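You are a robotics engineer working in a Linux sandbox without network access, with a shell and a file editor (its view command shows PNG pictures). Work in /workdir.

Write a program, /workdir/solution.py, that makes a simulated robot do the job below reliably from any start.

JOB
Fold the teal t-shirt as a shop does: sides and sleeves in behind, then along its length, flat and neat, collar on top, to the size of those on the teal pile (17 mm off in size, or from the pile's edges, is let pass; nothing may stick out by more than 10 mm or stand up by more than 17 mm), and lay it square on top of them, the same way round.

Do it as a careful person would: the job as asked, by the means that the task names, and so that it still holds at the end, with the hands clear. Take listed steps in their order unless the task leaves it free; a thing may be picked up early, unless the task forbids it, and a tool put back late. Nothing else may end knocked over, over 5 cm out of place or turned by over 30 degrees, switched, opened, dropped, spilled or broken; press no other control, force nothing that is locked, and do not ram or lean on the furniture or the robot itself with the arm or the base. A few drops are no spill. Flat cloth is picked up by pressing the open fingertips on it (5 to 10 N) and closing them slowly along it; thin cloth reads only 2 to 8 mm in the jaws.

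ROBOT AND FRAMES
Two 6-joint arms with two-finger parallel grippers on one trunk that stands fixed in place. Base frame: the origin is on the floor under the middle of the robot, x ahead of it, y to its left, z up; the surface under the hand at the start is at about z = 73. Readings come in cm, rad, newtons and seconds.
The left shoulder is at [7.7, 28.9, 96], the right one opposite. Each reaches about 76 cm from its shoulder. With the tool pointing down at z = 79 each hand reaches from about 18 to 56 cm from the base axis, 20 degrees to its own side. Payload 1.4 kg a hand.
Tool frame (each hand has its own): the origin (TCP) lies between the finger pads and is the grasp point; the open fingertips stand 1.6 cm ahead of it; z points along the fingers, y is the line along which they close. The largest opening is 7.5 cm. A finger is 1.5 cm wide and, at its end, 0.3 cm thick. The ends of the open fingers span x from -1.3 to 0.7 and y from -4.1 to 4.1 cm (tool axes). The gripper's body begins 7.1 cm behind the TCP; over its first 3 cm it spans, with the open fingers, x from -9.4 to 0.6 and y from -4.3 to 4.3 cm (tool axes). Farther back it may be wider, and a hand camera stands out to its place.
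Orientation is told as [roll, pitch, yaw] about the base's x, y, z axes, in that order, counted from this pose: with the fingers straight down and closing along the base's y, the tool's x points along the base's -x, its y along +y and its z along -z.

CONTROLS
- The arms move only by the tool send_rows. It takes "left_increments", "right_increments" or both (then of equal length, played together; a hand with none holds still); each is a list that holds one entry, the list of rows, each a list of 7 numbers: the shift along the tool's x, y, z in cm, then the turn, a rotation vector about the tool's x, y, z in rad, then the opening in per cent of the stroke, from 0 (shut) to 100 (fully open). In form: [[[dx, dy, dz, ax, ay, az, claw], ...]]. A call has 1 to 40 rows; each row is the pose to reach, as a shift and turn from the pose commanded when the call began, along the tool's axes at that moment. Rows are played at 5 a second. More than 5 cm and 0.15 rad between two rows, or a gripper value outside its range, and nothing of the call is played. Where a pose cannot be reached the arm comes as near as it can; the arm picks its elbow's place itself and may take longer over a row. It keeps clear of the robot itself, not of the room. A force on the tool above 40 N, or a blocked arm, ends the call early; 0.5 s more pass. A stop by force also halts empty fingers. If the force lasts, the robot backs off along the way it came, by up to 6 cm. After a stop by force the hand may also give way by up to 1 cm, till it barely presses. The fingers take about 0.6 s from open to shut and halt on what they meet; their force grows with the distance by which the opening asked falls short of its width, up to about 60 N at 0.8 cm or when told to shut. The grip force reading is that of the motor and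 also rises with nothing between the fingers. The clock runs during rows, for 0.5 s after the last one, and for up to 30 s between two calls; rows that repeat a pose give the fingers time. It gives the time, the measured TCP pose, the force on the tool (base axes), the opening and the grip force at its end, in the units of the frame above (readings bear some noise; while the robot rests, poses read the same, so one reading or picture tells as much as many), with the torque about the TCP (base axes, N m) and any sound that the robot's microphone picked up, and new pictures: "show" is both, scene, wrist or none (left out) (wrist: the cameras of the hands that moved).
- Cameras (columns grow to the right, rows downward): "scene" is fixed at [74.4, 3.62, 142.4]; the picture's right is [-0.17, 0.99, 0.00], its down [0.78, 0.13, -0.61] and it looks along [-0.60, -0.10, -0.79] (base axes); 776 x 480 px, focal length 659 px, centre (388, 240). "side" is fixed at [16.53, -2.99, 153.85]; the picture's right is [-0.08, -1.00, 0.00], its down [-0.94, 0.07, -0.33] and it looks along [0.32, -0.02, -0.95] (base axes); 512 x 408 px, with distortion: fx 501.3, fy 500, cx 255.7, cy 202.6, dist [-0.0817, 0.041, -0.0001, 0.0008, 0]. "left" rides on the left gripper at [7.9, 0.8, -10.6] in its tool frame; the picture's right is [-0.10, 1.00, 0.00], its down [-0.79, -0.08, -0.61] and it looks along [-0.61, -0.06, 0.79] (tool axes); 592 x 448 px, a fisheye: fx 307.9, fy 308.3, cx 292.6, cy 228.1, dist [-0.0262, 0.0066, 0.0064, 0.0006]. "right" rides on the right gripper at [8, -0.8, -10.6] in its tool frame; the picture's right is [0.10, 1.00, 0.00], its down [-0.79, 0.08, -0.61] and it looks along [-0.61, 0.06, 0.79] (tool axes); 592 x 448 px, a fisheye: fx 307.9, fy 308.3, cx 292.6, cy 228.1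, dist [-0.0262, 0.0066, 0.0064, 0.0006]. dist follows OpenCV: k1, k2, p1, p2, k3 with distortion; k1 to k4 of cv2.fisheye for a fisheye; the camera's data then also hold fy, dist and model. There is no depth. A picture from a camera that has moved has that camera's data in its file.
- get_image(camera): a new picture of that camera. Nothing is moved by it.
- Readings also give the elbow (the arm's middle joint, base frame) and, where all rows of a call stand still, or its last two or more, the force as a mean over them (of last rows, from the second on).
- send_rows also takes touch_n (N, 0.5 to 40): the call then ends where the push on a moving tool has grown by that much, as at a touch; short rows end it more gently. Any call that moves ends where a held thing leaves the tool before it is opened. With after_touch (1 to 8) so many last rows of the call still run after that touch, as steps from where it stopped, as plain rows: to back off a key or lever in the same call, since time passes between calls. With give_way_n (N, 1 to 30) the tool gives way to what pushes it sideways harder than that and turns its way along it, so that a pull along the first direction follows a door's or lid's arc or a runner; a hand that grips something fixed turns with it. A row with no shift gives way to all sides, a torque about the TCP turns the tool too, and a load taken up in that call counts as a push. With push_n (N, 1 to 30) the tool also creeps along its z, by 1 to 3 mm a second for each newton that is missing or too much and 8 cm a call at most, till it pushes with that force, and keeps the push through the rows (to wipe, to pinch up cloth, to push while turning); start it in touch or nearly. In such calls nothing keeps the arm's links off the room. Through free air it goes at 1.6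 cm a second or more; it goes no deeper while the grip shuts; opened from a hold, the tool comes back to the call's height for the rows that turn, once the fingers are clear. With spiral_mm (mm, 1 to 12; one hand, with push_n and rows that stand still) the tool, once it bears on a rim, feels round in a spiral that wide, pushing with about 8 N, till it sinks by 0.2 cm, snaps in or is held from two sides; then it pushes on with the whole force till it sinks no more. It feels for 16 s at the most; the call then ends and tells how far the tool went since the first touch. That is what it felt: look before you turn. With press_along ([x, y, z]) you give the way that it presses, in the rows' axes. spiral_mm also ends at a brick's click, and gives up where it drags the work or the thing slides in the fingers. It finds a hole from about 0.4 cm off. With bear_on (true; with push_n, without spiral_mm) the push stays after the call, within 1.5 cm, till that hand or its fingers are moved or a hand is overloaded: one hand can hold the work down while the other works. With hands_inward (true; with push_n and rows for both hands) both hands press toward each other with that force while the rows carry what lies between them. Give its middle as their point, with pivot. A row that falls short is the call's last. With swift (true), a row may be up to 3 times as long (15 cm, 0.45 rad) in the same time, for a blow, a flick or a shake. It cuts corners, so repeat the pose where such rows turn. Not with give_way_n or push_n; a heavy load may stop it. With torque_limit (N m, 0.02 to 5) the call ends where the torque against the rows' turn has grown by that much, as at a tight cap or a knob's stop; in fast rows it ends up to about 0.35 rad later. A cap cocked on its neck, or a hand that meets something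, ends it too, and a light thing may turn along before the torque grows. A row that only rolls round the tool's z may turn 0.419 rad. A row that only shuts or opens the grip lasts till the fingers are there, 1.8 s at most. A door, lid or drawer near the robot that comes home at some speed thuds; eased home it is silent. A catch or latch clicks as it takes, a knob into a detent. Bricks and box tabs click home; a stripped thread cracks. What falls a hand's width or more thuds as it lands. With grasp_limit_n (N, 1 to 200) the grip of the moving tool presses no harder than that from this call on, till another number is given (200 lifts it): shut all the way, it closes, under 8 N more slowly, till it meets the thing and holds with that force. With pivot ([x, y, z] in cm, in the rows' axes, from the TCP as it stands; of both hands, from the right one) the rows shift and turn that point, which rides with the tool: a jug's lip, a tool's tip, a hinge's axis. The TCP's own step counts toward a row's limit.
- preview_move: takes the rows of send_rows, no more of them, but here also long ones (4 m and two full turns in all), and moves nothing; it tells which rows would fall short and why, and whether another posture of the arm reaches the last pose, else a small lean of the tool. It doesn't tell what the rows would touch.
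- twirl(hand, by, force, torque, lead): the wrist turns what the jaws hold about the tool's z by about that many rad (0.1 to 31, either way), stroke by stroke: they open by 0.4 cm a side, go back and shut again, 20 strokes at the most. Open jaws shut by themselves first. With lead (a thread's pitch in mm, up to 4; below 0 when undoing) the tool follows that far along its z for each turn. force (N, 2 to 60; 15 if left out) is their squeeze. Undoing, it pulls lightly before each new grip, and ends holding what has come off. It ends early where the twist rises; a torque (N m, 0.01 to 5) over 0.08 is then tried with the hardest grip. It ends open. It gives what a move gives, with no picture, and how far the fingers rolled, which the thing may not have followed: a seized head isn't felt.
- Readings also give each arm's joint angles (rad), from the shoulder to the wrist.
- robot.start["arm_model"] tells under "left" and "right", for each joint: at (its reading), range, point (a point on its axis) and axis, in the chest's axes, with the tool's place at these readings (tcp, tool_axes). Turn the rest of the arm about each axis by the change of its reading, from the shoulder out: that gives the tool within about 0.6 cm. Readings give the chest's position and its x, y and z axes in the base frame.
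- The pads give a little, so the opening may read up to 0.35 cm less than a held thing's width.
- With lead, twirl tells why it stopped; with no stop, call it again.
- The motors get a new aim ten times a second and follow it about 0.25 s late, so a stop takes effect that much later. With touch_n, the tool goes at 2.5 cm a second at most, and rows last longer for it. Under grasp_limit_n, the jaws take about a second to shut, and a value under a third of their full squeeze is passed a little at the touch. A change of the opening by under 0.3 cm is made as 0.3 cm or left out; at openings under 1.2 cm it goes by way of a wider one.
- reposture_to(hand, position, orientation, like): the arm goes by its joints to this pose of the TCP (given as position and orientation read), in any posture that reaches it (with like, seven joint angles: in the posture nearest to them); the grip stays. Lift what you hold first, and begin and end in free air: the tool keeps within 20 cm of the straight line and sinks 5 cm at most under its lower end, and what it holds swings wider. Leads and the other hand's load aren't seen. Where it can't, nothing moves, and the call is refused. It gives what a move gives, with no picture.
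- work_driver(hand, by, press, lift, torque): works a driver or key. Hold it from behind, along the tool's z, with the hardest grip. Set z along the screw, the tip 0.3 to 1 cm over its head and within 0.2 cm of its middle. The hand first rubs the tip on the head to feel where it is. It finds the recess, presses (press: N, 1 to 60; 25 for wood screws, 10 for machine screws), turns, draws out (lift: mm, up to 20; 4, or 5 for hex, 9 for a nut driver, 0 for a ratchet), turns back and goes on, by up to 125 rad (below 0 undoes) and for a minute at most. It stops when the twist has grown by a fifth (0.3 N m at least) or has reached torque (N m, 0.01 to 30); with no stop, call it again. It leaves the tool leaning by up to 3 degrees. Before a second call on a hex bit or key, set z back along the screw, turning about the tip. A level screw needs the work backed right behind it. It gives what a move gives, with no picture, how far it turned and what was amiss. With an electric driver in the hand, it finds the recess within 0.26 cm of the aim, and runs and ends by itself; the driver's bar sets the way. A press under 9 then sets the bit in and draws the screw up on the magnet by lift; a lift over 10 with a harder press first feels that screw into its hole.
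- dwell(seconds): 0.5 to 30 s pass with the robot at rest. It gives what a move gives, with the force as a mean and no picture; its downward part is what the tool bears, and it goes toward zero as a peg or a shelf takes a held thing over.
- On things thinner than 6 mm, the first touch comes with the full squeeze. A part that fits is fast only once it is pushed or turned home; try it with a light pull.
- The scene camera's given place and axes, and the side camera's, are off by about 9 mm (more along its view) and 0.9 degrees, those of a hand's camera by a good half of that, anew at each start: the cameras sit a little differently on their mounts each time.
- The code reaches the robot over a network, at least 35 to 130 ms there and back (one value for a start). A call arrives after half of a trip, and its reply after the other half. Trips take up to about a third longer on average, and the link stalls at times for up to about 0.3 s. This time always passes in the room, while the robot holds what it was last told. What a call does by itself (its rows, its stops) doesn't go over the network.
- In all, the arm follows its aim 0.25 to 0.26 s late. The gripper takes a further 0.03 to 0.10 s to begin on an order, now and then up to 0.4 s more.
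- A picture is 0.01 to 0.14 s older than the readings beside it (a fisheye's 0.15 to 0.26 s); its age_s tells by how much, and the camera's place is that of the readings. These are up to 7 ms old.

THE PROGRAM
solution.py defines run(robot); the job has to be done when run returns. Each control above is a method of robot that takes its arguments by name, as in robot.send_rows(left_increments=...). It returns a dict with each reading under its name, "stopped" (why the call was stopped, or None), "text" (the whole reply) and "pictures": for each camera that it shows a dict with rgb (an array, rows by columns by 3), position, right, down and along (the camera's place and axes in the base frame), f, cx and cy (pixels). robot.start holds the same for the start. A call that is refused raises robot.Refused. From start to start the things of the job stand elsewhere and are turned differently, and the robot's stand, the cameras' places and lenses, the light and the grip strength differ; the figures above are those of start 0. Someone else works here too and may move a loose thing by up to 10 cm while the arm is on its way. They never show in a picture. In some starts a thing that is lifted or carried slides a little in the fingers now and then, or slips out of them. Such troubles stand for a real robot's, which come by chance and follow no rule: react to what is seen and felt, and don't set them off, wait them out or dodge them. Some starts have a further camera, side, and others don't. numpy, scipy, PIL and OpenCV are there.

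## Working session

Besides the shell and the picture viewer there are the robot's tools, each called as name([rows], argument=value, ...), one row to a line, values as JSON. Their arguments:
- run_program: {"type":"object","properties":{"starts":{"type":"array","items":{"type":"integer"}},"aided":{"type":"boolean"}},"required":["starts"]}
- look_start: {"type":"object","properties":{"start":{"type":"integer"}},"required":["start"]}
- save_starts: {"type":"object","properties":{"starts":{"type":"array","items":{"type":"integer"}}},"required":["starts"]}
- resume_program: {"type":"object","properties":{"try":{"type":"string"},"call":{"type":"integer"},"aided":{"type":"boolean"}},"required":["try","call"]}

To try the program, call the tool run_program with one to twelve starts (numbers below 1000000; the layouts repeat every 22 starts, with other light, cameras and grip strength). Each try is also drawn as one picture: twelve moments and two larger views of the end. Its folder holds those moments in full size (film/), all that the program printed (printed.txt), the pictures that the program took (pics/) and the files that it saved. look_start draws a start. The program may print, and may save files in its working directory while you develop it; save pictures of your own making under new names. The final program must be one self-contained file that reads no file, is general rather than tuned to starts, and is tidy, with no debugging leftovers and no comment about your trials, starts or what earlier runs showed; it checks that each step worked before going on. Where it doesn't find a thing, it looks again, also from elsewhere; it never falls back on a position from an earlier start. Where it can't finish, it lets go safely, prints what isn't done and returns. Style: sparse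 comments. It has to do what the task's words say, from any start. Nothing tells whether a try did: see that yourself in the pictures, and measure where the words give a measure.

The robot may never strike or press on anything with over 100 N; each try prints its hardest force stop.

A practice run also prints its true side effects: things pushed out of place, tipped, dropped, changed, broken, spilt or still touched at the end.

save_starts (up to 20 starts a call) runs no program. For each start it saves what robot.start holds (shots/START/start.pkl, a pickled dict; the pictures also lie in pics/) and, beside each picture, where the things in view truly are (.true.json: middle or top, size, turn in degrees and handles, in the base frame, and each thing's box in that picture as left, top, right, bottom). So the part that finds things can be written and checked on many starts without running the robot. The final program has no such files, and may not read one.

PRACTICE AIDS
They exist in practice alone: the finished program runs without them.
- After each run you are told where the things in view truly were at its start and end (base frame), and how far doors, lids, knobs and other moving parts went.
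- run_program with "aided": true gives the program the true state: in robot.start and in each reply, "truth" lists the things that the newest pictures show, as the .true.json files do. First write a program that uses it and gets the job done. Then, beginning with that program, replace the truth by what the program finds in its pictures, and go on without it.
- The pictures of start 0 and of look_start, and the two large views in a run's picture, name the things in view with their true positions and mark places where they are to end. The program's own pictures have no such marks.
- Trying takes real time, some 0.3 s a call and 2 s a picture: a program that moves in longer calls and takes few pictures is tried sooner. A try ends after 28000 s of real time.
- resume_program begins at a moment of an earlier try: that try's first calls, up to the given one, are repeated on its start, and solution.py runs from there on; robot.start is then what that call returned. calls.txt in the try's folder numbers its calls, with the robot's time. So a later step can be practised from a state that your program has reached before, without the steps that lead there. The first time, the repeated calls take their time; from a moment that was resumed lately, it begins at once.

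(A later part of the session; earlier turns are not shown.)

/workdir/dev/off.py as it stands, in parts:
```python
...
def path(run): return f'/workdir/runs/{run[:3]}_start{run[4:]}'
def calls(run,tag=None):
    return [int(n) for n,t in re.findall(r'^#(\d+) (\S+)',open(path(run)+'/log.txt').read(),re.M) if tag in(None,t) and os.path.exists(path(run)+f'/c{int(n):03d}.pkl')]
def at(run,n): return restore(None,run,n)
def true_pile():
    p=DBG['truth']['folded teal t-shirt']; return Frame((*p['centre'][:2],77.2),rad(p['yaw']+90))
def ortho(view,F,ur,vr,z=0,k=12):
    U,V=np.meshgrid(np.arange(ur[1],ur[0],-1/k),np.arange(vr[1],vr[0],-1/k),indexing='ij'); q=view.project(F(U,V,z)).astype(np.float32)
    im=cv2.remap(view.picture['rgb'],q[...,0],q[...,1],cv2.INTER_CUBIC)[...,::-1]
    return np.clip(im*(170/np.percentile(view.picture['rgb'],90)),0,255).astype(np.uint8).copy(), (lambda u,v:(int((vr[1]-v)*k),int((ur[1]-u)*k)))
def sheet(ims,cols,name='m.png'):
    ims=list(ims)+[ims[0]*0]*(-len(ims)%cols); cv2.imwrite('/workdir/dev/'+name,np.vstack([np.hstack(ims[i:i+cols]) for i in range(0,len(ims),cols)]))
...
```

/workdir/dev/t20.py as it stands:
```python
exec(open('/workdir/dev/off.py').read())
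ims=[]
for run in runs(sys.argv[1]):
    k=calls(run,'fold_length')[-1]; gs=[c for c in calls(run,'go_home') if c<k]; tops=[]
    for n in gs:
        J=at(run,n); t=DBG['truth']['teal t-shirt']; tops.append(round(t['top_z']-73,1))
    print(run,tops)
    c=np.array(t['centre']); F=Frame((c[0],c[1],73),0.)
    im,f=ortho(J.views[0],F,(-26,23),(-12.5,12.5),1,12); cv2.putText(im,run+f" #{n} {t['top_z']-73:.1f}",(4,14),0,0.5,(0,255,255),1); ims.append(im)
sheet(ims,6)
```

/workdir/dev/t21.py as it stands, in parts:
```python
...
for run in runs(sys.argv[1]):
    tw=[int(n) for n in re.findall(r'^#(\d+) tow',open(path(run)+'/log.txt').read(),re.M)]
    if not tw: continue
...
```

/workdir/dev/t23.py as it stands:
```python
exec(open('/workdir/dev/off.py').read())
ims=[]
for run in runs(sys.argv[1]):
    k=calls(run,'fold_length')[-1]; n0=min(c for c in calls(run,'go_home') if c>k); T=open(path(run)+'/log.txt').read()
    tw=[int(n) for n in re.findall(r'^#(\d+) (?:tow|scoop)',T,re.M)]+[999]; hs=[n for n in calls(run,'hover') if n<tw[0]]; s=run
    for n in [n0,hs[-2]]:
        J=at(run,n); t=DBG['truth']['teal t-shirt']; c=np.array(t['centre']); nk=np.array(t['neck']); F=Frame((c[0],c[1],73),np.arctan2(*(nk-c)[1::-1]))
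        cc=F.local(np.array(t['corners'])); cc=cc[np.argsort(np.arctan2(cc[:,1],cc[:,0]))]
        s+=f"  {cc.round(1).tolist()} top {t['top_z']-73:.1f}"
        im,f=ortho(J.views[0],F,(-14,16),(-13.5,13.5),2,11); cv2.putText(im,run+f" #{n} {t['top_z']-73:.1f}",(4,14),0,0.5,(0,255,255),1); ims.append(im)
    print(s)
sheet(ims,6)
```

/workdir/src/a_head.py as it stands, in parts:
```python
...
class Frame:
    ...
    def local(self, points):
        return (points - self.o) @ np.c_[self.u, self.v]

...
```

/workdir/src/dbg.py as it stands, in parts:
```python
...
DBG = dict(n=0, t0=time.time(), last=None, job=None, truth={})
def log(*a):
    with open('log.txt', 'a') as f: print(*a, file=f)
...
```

```bash
cd /workdir; for s in 0 25 48 77 100 129 149 175 184 207 235 247; do echo == $s; head -1 runs/030_start$s/log.txt | sed -E "s/.*'end_hem': ([-0-9.]+).*'high'/hem \1 high/"; grep -E "SETBACK|^STATE|^PLACED|Impasse|Setback" runs/030_start$s/log.txt | cut -c1-260;  grep -A1 -E "^#[0-9]+ (scoop)" runs/030_start$s/log.txt | grep -v '^--' | paste - - | sed 's/real=[0-9]*//' | cut -c1-220 | tail -3; done
```

```text
== 0
hem -0.2 high: 7.0, 'gap': 4.5, 'tilts': (18, 35), 'push': 5, 'grip': 8}
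PLACED tow 0.61 [-0.99  1.46] 5.0
STATE tow c [-1.2, -5.1, 0.3] corners [[4.7, 11.6, -0.9], [-5.7, 7.4, 1.3], [-2.9, -22.6, -3.8], [7.8, -14.0, -2.1]] neck [8.2, 1.3, 0.1] hem [[6.1, -11.6, -2.8], [2.2, -18.0, -3.2]] top 5.2 pile [0.1, 0.1] -2.3
PLACED pat 0.64 [-0.98  0.97] 4.0
STATE pat c [-1.3, -5.2, 0.2] corners [[4.6, 11.7, -0.8], [-6.1, 7.2, 0.9], [-2.9, -22.6, -3.8], [8.2, -12.8, -2.1]] neck [8.2, 1.2, 0.1] hem [[6.1, -11.5, -3.0], [2.1, -18.0, -3.2]] top 4.9 pile [0.1, 0.1] -2.3
#49 scoop t=173.2   	    l [36.13 21.07 73.76] err [-0.17  0.22 -0.17] [ 0.3 -0.1 -0.2] F [-1.7, -1.2, 12.1] w 4.48 g 0.1
#50 scoop t=176.0   	    l [36.56 21.03 73.36] err [ 0.75  1.91 -0.11] [ 3.7 -1.1 -0.4] F [-5.5, 3.3, 14.0] w 0.74 g 6.1
#51 scoop t=178.0   	    l [36.12 20.04 78.29] err [ 0.18  0.44 -0.17] [ 0.7 -0.3 -0.1] F [-0.8, -0.1, -3.9] w 0.46 g 10.0
== 25
hem -1.2 high: 7.0, 'gap': 5.5, 'tilts': (12, 35), 'push': 5, 'grip': 8}
PLACED tow 0.75 [-0.47  0.35] -6.0
STATE tow c [-1.6, -0.2, 1.5] corners [[8.9, 8.5, 1.6], [-8.7, 9.8, 1.2], [-10.9, -8.5, 0.9], [8.5, -10.0, 2.2]] neck [9.5, 0.1, 0.2] hem [[7.7, 1.7, 1.0], [6.2, -2.4, 1.1]] top 4.4 pile [0.4, 0.1] -0.8
    raise Setback(stop)
<run_path>.Setback: a pose was out of reach
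#48 scoop t=169.0   	    l [32.79 13.33 73.67] err [-0.18  0.1  -0.13] [ 0.3  0.1 -0.4] F [0.9, -0.5, 12.6] w 5.51 g 0.0
#49 scoop t=172.2   	    l [32.64 14.67 73.53] err [-0.58  3.78  0.07] [8.  2.8 2.4] F [0.3, 14.9, 30.3] w 2.0 g 5.2
#50 scoop t=174.1   	    l [33.33 11.64 78.36] err [ 0.16  0.25 -0.11] [ 0.4 -0.6 -0.6] F [0.7, -1.1, -5.2] w 1.04 g 6.4
== 48
hem -0.2 high: 6.0, 'gap': 6.5, 'tilts': (10, 35), 'push': 5, 'grip': 14}
SETBACK Setback('stopped in row 15 (left hand): the force on the tool passed its limit at 40 N (the readings are from after the stop); the commanded pose is now the measured one')
PLACED tow 0.91 [0.68 0.58] 8.0
STATE tow c [-1.5, -0.5, 1.3] corners [[7.1, 10.4, -0.2], [-12.2, 7.4, 0.2], [-9.8, -11.2, 1.0], [10.8, -9.0, 0.3]] neck [10.0, 1.2, 0.1] hem [[5.0, 3.2, 1.0], [6.1, -4.5, 1.0]] top 3.9 pile [-0.2, 0.1] -0.6
PLACED pat 0.92 [0.67 0.29] 7.0
STATE pat c [-1.5, -0.5, 1.1] corners [[7.4, 10.5, -0.1], [-12.2, 7.4, 0.0], [-9.9, -11.2, 0.6], [10.8, -9.0, 0.3]] neck [10.0, 1.3, 0.1] hem [[5.0, 3.4, 1.1], [6.1, -4.5, 1.0]] top 3.3 pile [-0.2, 0.1] -0.6
#68 scoop t=213.1   	    l [43.56 41.67 73.43] err [-0.24  0.41 -0.35] [ 1.3  0.2 -0.1] F [-1.6, 0.2, 12.2] w 6.48 g 0.2
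#69 scoop t=216.8   	    l [43.98 41.97 73.26] err [-0.81  3.4  -0.2 ] [6.8 1.9 0.3] F [-7.6, 2.2, 13.9] w 1.55 g 3.3
#70 scoop t=218.8   	    l [44.3  39.47 77.95] err [-0.32  0.43 -0.51] [ 1.4  0.5 -0.4] F [-0.2, 0.8, -5.3] w 0.58 g 15.0
== 77
hem -1.2 high: 6.0, 'gap': 4.5, 'tilts': (18, 35), 'push': 5, 'grip': 8}
SETBACK Setback('the cloth is not in the fingers')
PLACED tow 0.73 [0.33 1.48] 7.0
STATE tow c [-2.6, -1.1, 1.3] corners [[6.8, 9.7, 0.1], [-11.5, 8.1, 1.3], [-10.8, -10.6, 3.5], [8.6, -9.8, 0.9]] neck [8.1, 0.1, 0.1] hem [[3.9, 1.8, 0.2], [5.5, -5.1, 1.1]] top 4.3 pile [-0.1, 1.1] -5.8
PLACED pat 0.83 [-2.43  0.65] 3.0
STATE pat c [-2.7, -1.0, 1.1] corners [[6.8, 9.8, 0.2], [-12.1, 8.3, 0.4], [-11.1, -10.7, 2.5], [8.6, -9.8, 0.7]] neck [8.3, 0.0, 0.1] hem [[4.0, 1.9, 0.1], [5.5, -5.1, 1.0]] top 3.3 pile [-0.1, 1.1] -5.8
#52 scoop t=174.5   	    l [56.4  29.1  73.86] err [-0.05  0.11 -0.12] [ 0.3 -0.1 -0.2] F [-9.7, -1.9, 12.0] w 4.51 g 0.1
#53 scoop t=177.3   	    l [56.52 29.05 73.59] err [-0.35  1.82  0.09] [2.  0.5 0.8] F [-1.5, 3.2, 12.3] w 1.15 g 5.8
#54 scoop t=179.3   	    l [56.49 28.26 77.86] err [-0.25  0.53 -0.65] [-0.2  0.9  0.3] F [-0.3, -1.6, -3.8] w 0.77 g 5.2
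== 100
hem -0.2 high: 7.0, 'gap': 5.5, 'tilts': (12, 35), 'push': 5, 'grip': 8}
PLACED tow 0.9 [1.   2.21] 13.0
STATE tow c [-1.0, 1.2, 1.4] corners [[6.2, 12.6, -0.7], [-10.9, 7.6, 2.2], [-8.0, -9.5, 2.1], [12.2, -2.8, 0.5]] neck [9.8, 5.3, 0.1] hem [[6.7, 5.8, 0.5], [6.7, -0.6, 0.7]] top 4.2 pile [-0.1, -0.4] -1.0
PLACED pat 0.92 [0.76 2.18] 13.0
STATE pat c [-1.0, 1.2, 1.2] corners [[6.7, 12.6, -0.9], [-11.3, 7.5, 1.0], [-8.3, -9.6, 1.4], [11.9, -3.3, -0.2]] neck [10.0, 5.3, 0.1] hem [[6.7, 5.8, 0.6], [6.7, -0.6, 0.8]] top 3.0 pile [-0.1, -0.4] -1.0
#49 scoop t=163.4   	    l [56.06 28.45 73.17] err [-0.13  0.05 -0.63] [ 0.4  0.5 -0.2] F [-8.8, -0.7, 12.4] w 5.49 g 0.0
#50 scoop t=166.8   	    l [56.54 27.96 73.16] err [-0.45  1.77 -0.31] [2.6 0.6 0.5] F [5.2, 2.4, 5.3] w 1.18 g 6.6
#51 scoop t=168.8   	    l [56.54 27.26 77.76] err [-0.29  0.6  -0.7 ] [0.4 0.7 0.1] F [-1.1, 0.3, -3.7] w 0.87 g 9.9
== 129
hem -1.2 high: 7.0, 'gap': 6.5, 'tilts': (10, 35), 'push': 5, 'grip': 14}
SETBACK Setback('stopped in row 11 (left hand): the force on the tool passed its limit at 40 N (the readings are from after the stop); the commanded pose is now the measured one')
SETBACK Setback('stopped in row 14 (left hand): the force on the tool passed its limit at 40 N (the readings are from after the stop); the commanded pose is now the measured one')
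SETBACK Setback('stopped in row 12 (left hand): the force on the tool passed its limit at 40 N (the readings are from after the stop); the commanded pose is now the measured one')
SETBACK Setback('stopped in row 15 (left hand): the force on the tool passed its limit at 40 N (the readings are from after the stop); the commanded pose is now the measured one')
    raise Setback(stop)
<run_path>.Setback: stopped in row 15 (left hand): the force on the tool passed its limit at 40 N (the readings are from after the stop); the commanded pose is now the measured one
    raise Impasse(setback)
<run_path>.Impasse: stopped in row 15 (left hand): the force on the tool passed its limit at 40 N (the readings are from after the stop); the commanded pose is now the measured one
#91 scoop t=259.8   	    l [40.2  31.59 77.46] err [-0.98 -0.01 -0.12] [ 0.4  2.  -0.4] F [2.1, -0.7, 1.9] w 6.53 g 0.0
#92 scoop t=262.8   	    l [40.82 31.73 73.44] err [-0.36  0.14 -0.34] [ 0.7  0.5 -0.4] F [0.9, -0.4, 10.9] w 6.51 g 0.0
#93 scoop t=266.8  stopped in row 15 (left hand): the force on the tool passed its limit at 40 N (the readings are from after the stop); the commanded pose is now the measured one 	    l [41.06 31.93 73.28] err [-1.6   2
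== 149
hem -0.2 high: 6.0, 'gap': 4.5, 'tilts': (18, 35), 'push': 3.5, 'grip': 8}
PLACED tow 0.57 [-2.13  0.21] -7.0
STATE tow c [-0.9, -5.5, 0.1] corners [[-1.0, 9.9, 1.2], [-10.8, -8.9, -0.2], [-3.2, -22.6, -3.6], [10.3, 5.4, 0.1]] neck [9.2, -0.0, 0.1] hem [[4.9, -16.7, -2.6], [2.3, -18.3, -2.4]] top 5.3 pile [0.6, 1.0] -4.2
PLACED pat 0.57 [-1.84 -0.03] -7.0
STATE pat c [-1.1, -5.6, -0.1] corners [[-1.3, 9.7, 1.2], [-10.9, -9.7, -1.8], [-3.2, -22.6, -3.7], [10.3, 5.4, 0.1]] neck [9.2, -0.1, 0.1] hem [[5.0, -16.8, -2.7], [2.3, -18.3, -2.4]] top 4.9 pile [0.6, 1.0] -4.2
#49 scoop t=165.0   	    l [32.75 39.77 73.64] err [-0.14  0.01 -0.29] [ 0.1 -0.1 -0.3] F [1.1, 1.5, 12.3] w 4.52 g 0.0
#50 scoop t=167.8   	    l [33.22 39.56 73.13] err [ 0.97  1.48 -0.34] [ 2.9 -2.4 -1. ] F [-4.5, -1.9, 9.8] w 0.84 g 4.6
#51 scoop t=170.0   	    l [32.4  38.74 78.3 ] err [-0.02  0.19 -0.17] [ 0.3 -0.1 -0.2] F [0.0, -0.3, -4.9] w 0.44 g 18.2
== 175
hem -1.2 high: 6.0, 'gap': 5.5, 'tilts': (12, 35), 'push': 3.5, 'grip': 8}
PLACED tow 0.77 [0.37 0.81] 8.0
STATE tow c [-1.2, 0.1, 1.3] corners [[-12.0, 7.3, 0.3], [-9.1, -10.7, 1.1], [11.4, -6.2, 0.6], [7.3, 11.5, 0.6]] neck [10.4, 2.6, 0.1] hem [[6.6, 4.2, 1.1], [6.7, -3.4, 1.3]] top 3.9 pile [0.0, -0.1] -0.7
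PLACED pat 0.79 [0.29 0.79] 9.0
STATE pat c [-1.4, 0.2, 1.2] corners [[-12.0, 7.3, 1.2], [-9.2, -10.6, 0.8], [11.4, -6.2, 0.6], [7.4, 11.6, 0.5]] neck [10.4, 2.6, 0.1] hem [[6.6, 4.3, 1.1], [6.7, -3.4, 1.3]] top 3.3 pile [0.0, -0.1] -0.7
#49 scoop t=169.2   	    l [37.17 31.02 73.5 ] err [ 0.03  0.03 -0.3 ] [ 0.  -0.5 -0.4] F [-2.0, 1.4, 11.0] w 5.45 g 0.1
#50 scoop t=172.6   	    l [37.42 30.06 73.29] err [ 1.08  1.28 -0.17] [ 1.9 -2.4 -0.6] F [-3.5, 1.9, 9.5] w 0.99 g 7.2
#51 scoop t=174.7   	    l [36.57 29.47 78.24] err [ 0.05  0.22 -0.23] [ 0.  -0.1  0. ] F [0.8, 0.6, -4.9] w 0.65 g 23.1
== 184
hem -0.2 high: 7.0, 'gap': 6.5, 'tilts': (10, 35), 'push': 3.5, 'grip': 14}
SETBACK Setback('stopped in row 15 (left hand): the force on the tool passed its limit at 40 N (the readings are from after the stop); the commanded pose is now the measured one')
SETBACK Setback('stopped in row 15 (left hand): the force on the tool passed its limit at 40 N (the readings are from after the stop); the commanded pose is now the measured one')
PLACED tow 0.92 [0.6  1.59] 2.0
STATE tow c [-1.3, 0.4, 1.6] corners [[8.1, 11.0, -0.2], [-9.8, 8.7, 0.9], [-10.2, -7.6, 2.3], [10.3, -7.2, 1.5]] neck [9.0, 2.8, 0.1] hem [[6.3, 2.2, 0.7], [6.4, -1.8, 1.7]] top 4.7 pile [0.2, 0.1] -0.7
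PLACED pat 0.96 [0.19 1.33] 2.0
STATE pat c [-1.4, 0.5, 1.4] corners [[8.6, 10.8, -0.1], [-10.0, 8.9, 1.4], [-11.0, -7.0, 2.2], [10.3, -7.1, 1.3]] neck [9.0, 2.8, 0.1] hem [[6.4, 2.3, 0.7], [6.5, -1.8, 1.7]] top 3.9 pile [0.2, 0.1] -0.7
#82 scoop t=236.3   	    l [38.98  9.7  73.4 ] err [-0.52  0.27 -0.38] [ 0.7  0.3 -0.6] F [-1.5, -0.8, 12.8] w 6.53 g 0.0
#83 scoop t=240.1   	    l [39.13  9.9  73.31] err [-0.67  3.31 -0.16] [5.7 2.8 1.8] F [0.3, 6.6, 16.4] w 1.62 g 4.3
#84 scoop t=242.2   	    l [39.71  7.69 77.88] err [-0.04  0.61 -0.58] [ 0.5 -0.3 -0.1] F [-0.4, 0.2, -4.5] w 0.72 g 11.7
== 207
hem -1.2 high: 7.0, 'gap': 4.5, 'tilts': (18, 35), 'push': 3.5, 'grip': 8}
PLACED tow 0.56 [-0.46 -0.29] 1.0
STATE tow c [-1.4, -5.1, 0.1] corners [[-1.0, 10.0, 1.3], [-11.4, -10.3, 2.4], [-3.7, -21.4, -4.0], [11.9, -5.4, 0.2]] neck [8.9, -1.4, 0.1] hem [[4.8, -13.9, -2.6], [0.6, -17.5, -2.7]] top 4.9 pile [0.2, 0.8] -0.2
PLACED pat 0.82 [-0.82 -0.7 ] 0.0
STATE pat c [-1.6, -5.2, -0.1] corners [[-0.2, 9.7, 0.8], [-12.9, -9.3, -0.1], [-3.7, -21.4, -4.0], [11.9, -5.4, 0.2]] neck [8.9, -1.4, 0.1] hem [[4.7, -13.8, -2.6], [0.6, -17.5, -2.7]] top 3.5 pile [0.2, 0.8] -0.2
#52 scoop t=167.4   	    l [29.45 26.41 73.8 ] err [-0.26  0.17 -0.13] [ 0.4  0.3 -0.2] F [0.2, -1.3, 13.3] w 4.47 g 0.1
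#53 scoop t=170.2   	    l [29.59 27.23 73.33] err [-0.36  2.78 -0.14] [6.3 1.3 0.7] F [-5.4, 0.8, 13.5] w 0.6 g 6.8
#54 scoop t=172.2   	    l [30.   25.21 78.49] err [0.12 0.27 0.02] [ 0.5 -0.3  0. ] F [0.4, 0.0, -5.1] w 0.33 g 10.2
== 235
hem -0.2 high: 6.0, 'gap': 5.5, 'tilts': (12, 35), 'push': 3.5, 'grip': 8}
SETBACK Setback('stopped in row 6 (left hand): the arm was blocked; the commanded pose is now the measured one')
    raise Impasse('the shirt was not found')
<run_path>.Impasse: the shirt was not found
#49 scoop t=153.3   	    l [50.29 25.03 73.78] err [-0.03  0.19 -0.01] [ 0.4 -0.1 -0.2] F [-2.3, 1.8, 12.4] w 5.46 g 0.0
#50 scoop t=156.6   	    l [50.63 25.92 73.59] err [-0.    3.4   0.13] [5.7 0.  1.1] F [-3.8, 5.7, 15.3] w 1.02 g 3.5
#51 scoop t=158.6   	    l [50.34 23.48 77.94] err [-0.23  0.46 -0.52] [ 0.4  0.3 -0.3] F [-0.4, -0.3, -4.2] w 0.53 g 6.2
== 247
hem -1.2 high: 6.0, 'gap': 6.5, 'tilts': (10, 35), 'push': 3.5, 'grip': 14}
PLACED tow 0.87 [0.02 1.35] 3.0
STATE tow c [-1.7, 0.5, 1.2] corners [[-11.2, 9.0, 0.3], [-11.2, -9.2, 2.1], [9.9, -8.5, 1.3], [8.0, 11.1, 0.1]] neck [10.1, 1.5, 0.1] hem [[5.4, 1.4, 1.0], [6.1, -2.6, 1.0]] top 4.0 pile [0.1, 1.6] -3.5
PLACED pat 0.86 [0.06 1.48] 4.0
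STATE pat c [-1.8, 0.5, 1.1] corners [[-11.4, 8.9, 0.0], [-11.4, -9.3, 1.3], [9.9, -8.5, 1.3], [8.0, 11.1, 0.2]] neck [10.1, 1.5, 0.1] hem [[5.4, 1.5, 1.0], [6.1, -2.6, 1.0]] top 3.1 pile [0.1, 1.6] -3.5
#45 scoop t=163.8   	    l [37.21 29.23 73.59] err [-0.14  0.1  -0.2 ] [ 0.1  0.1 -0.1] F [-2.3, -0.8, 12.2] w 6.53 g 0.2
#46 scoop t=168.0   	    l [37.43 28.23 73.48] err [1.73 1.44 0.02] [ 1.8 -3.4 -0.4] F [-1.0, 1.7, 11.3] w 1.28 g 10.3
#47 scoop t=170.0   	    l [35.96 27.65 78.06] err [-0.04  0.46 -0.4 ] [ 0.4 -0.1  0.1] F [-1.3, 0.2, -3.5] w 0.99 g 8.9
```

```bash
cd /workdir; python3 dev/t20.py 030; cp dev/m.png dev/m1.png; python3 dev/t23.py 030; cp dev/m.png dev/m2.png; python3 dev/pp.py 4 450 030 scoop/l
```

```text
030_0 [0.8, 0.8, 2.9, 2.7, 2.7]
030_25 [1.0, 1.1, 2.3, 3.6, 3.6]
030_48 [0.8, 1.9, 0.8, 2.8, 2.7, 2.7]
030_77 [0.8, 1.0, 2.7, 2.8, 2.8, 2.6]
030_100 [0.8, 0.8, 2.1, 3.4, 3.4]
030_129 [0.8, 0.8, 3.3, 3.3, 3.5]
030_149 [0.8, 0.8, 2.3, 3.4, 3.4]
030_175 [0.8, 0.7, 3.3, 3.3, 3.2]
030_184 [0.8, 0.8, 0.8, 2.7, 3.4, 3.4]
030_207 [0.8, 1.0, 0.9, 2.9, 2.9, 2.9]
030_235 [0.8, 0.9, 3.2, 3.2, 3.2]
030_247 [0.8, 0.8, 2.3, 2.9, 2.9]
030_0  [[-10.2, -9.2], [10.8, -9.4], [11.1, 9.2], [-9.3, 8.7]] top 4.2  [[-9.9, -9.0], [11.0, -9.3], [11.0, 8.6], [-9.2, 8.7]] top 3.9
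030_25  [[-9.5, -8.1], [11.0, -8.9], [11.2, 8.5], [-9.3, 9.6]] top 4.1  [[-9.3, -7.6], [10.9, -9.1], [10.1, 7.4], [-9.3, 9.6]] top 4.2
030_48  [[-9.5, -10.0], [11.6, -8.3], [11.4, 9.1], [-10.7, 9.1]] top 3.6  [[-9.2, -10.0], [12.2, -8.3], [10.9, 8.7], [-10.8, 8.8]] top 3.5
030_77  [[-8.3, -10.6], [12.1, -8.4], [10.2, 9.0], [-9.8, 9.0]] top 4.5  [[-8.3, -10.6], [12.0, -7.9], [10.0, 8.9], [-9.7, 8.8]] top 4.5
030_100  [[-10.3, -7.6], [11.1, -8.0], [11.9, 7.4], [-9.6, 8.9]] top 4.3  [[-10.0, -7.4], [11.1, -8.0], [11.9, 7.3], [-9.6, 8.8]] top 4.3
030_129  [[-8.4, -10.5], [11.7, -8.5], [9.5, 9.5], [-10.9, 8.1]] top 4.4  [[-8.6, -10.2], [12.3, -8.1], [9.5, 9.5], [-10.8, 8.3]] top 4.2
030_149  [[-9.0, -9.4], [11.2, -7.6], [11.0, 8.5], [-9.6, 9.4]] top 4.0  [[-8.7, -9.2], [11.5, -7.7], [10.5, 8.8], [-9.8, 9.3]] top 3.5
030_175  [[-8.4, -10.0], [11.8, -7.7], [10.6, 8.7], [-10.3, 8.6]] top 3.8  [[-8.0, -9.9], [12.5, -6.2], [10.1, 8.1], [-10.6, 8.4]] top 4.2
030_184  [[-10.2, -7.9], [11.0, -8.5], [12.0, 8.3], [-9.2, 8.7]] top 3.9  [[-10.0, -7.9], [11.1, -8.4], [11.5, 7.9], [-9.5, 8.4]] top 3.5
030_207  [[-9.5, -10.1], [11.8, -9.0], [10.8, 8.9], [-10.5, 8.9]] top 3.8  [[-9.4, -10.0], [12.1, -8.8], [10.9, 8.3], [-10.5, 8.9]] top 3.7
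030_235  [[-8.9, -9.5], [14.4, -4.8], [10.8, 7.9], [-9.4, 7.9]] top 5.2  [[-9.1, -8.7], [12.8, -7.2], [11.4, 7.4], [-8.8, 8.5]] top 4.9
030_247  [[-9.6, -9.5], [11.5, -8.4], [10.7, 8.8], [-9.8, 9.2]] top 4.1  [[-9.3, -9.5], [11.6, -8.1], [10.0, 8.6], [-10.0, 9.0]] top 3.9
```

View /workdir/dev/m.png

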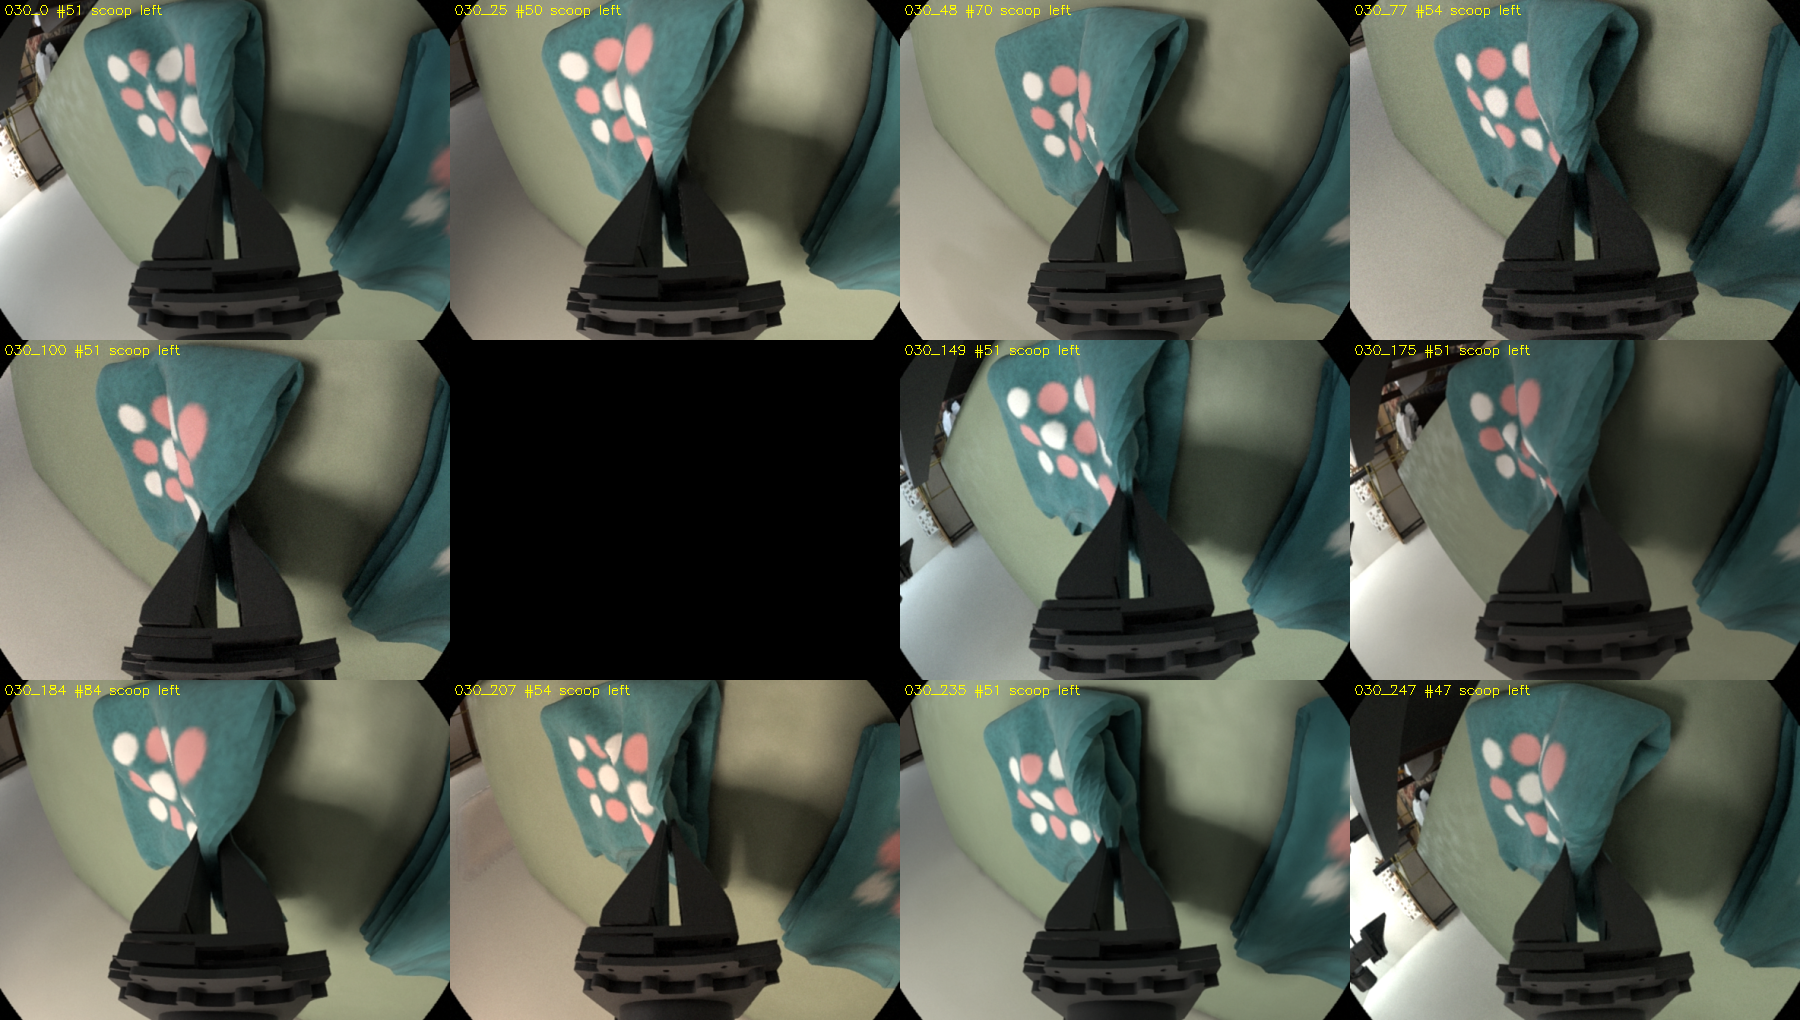

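View /workdir/dev/m1.png

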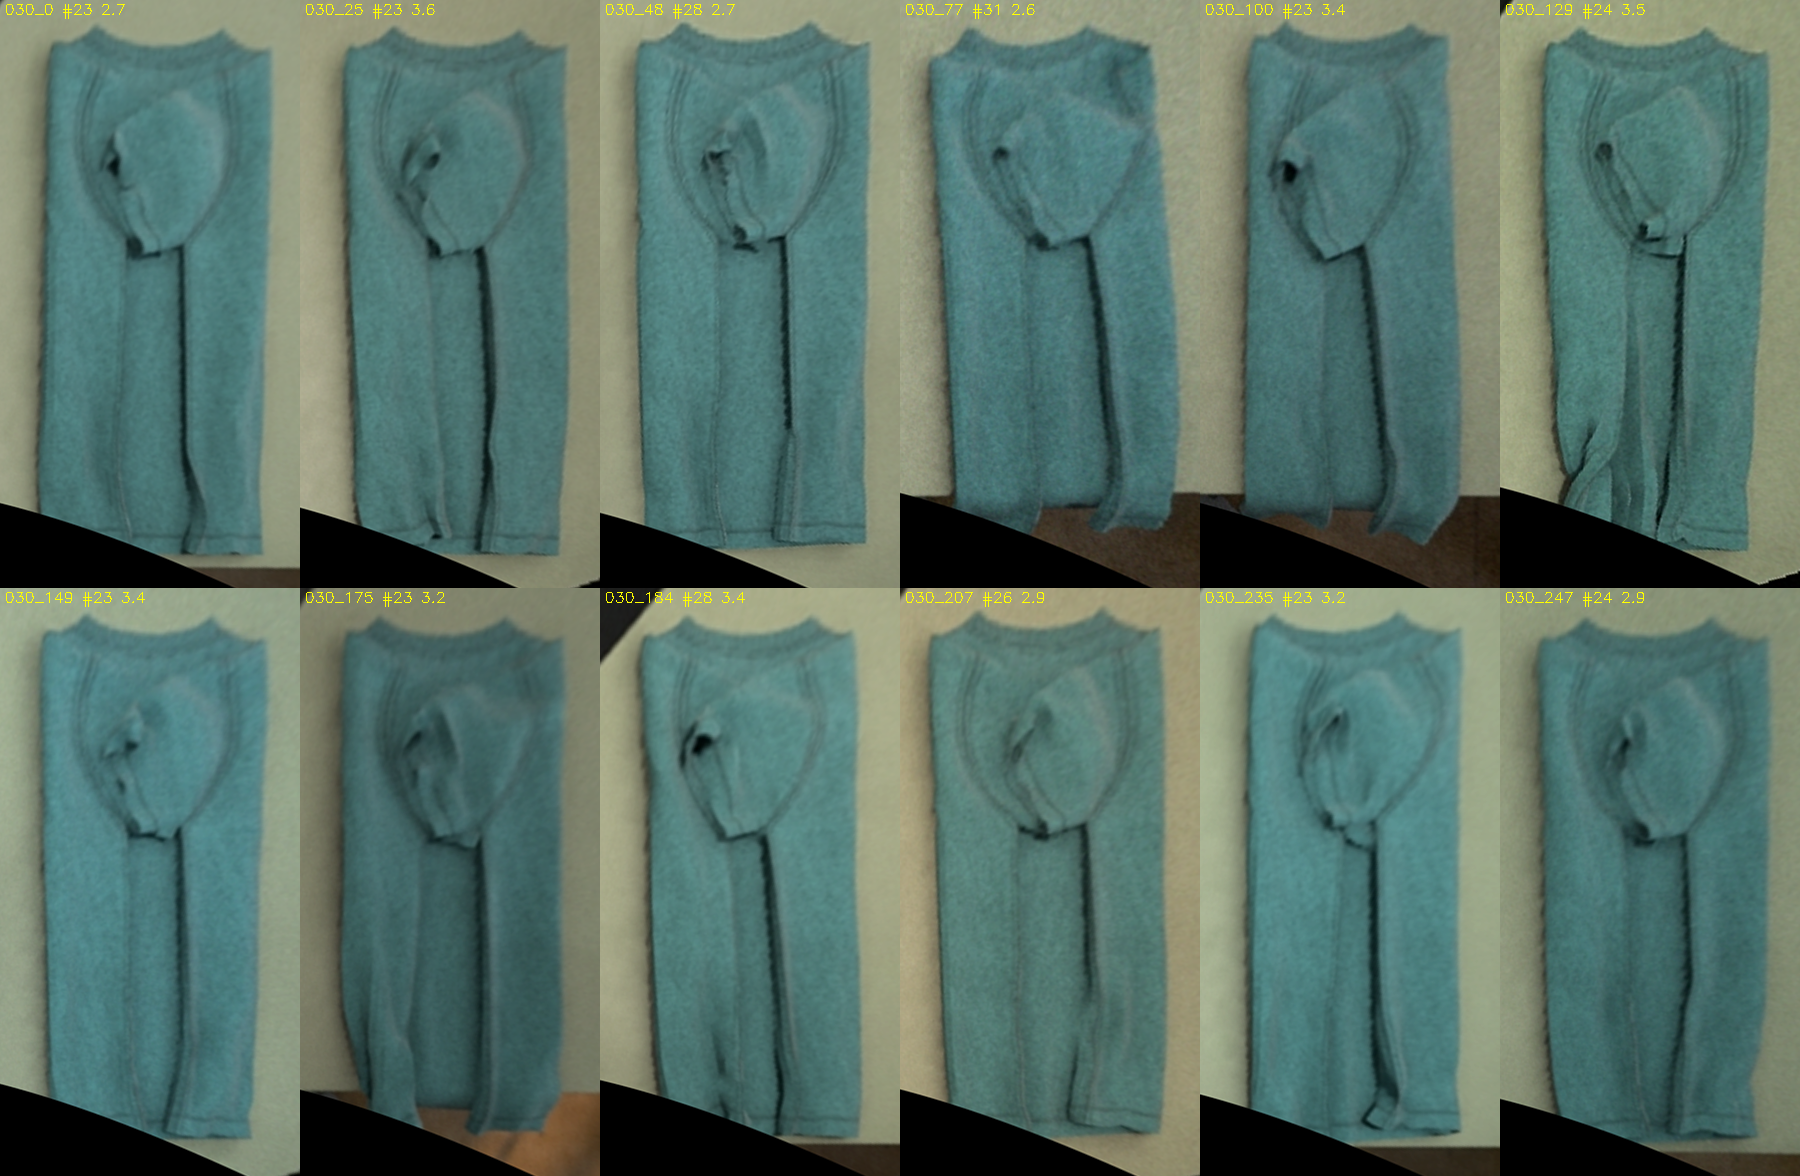

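View /workdir/dev/m2.png

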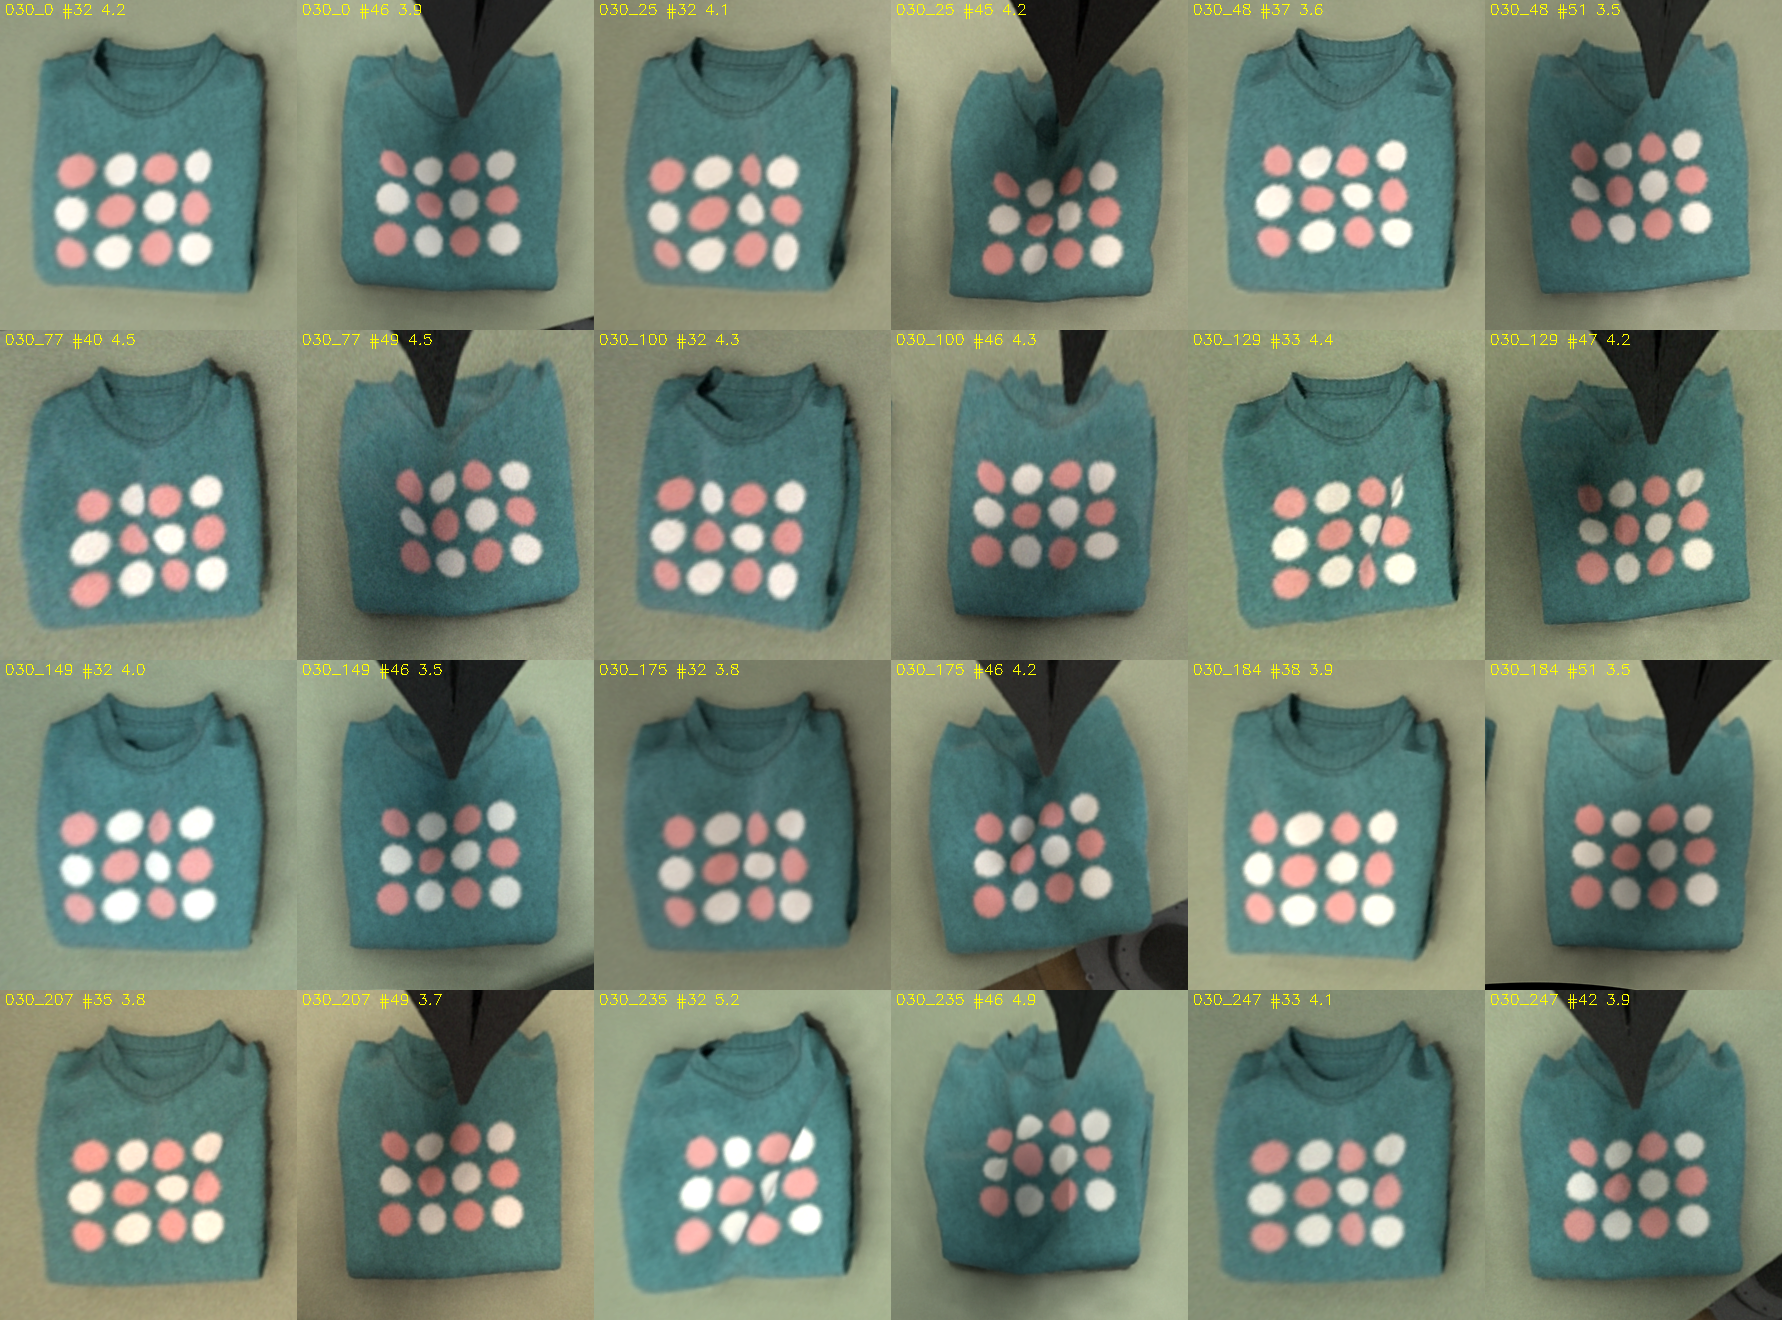

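```bash
cd /workdir; cat > dev/t24.py <<'E'
exec(open('/workdir/dev/off.py').read())
ims=[]; idx=[int(x) for x in sys.argv[2].split(',')]
for run in sum((runs(r) for r in sys.argv[1].split(',')),[]):
    T=open(path(run)+'/log.txt').read(); tw=[int(n) for n in re.findall(r'^#(\d+) tow',T,re.M)]
    if not tw: continue
    hs=[n for n in calls(run,'hover') if n>tw[-1]]
    for i in idx:
        try: n=hs[i]
        except IndexError: n=hs[-1] if hs else None
        if n is None: continue
        J=at(run,n); t=DBG['truth']['teal t-shirt']; P=true_pile()
        im,f=ortho(J.views[0],P,(-16,16),(-14,14),1.5,int(sys.argv[4]) if len(sys.argv)>4 else 10.7); cv2.putText(im,run+f" #{n} {t['top_z']-77.2:.1f}",(4,14),0,0.5,(0,255,255),1)
        cv2.rectangle(im,f(11.45,9.45),f(-11.45,-9.45),(0,255,255),1)
        for c in P.local(np.array(t['corners'])): cv2.circle(im,f(*c),3,(0,0,255),-1)
        ims.append(im)
sheet(ims,int(sys.argv[3]))
E
python3 dev/t24.py 030_25,030_48,030_77,030_100,030_175,030_184,030_247,030_0 -3,-2,-1 6
```

```text
(no output)
```

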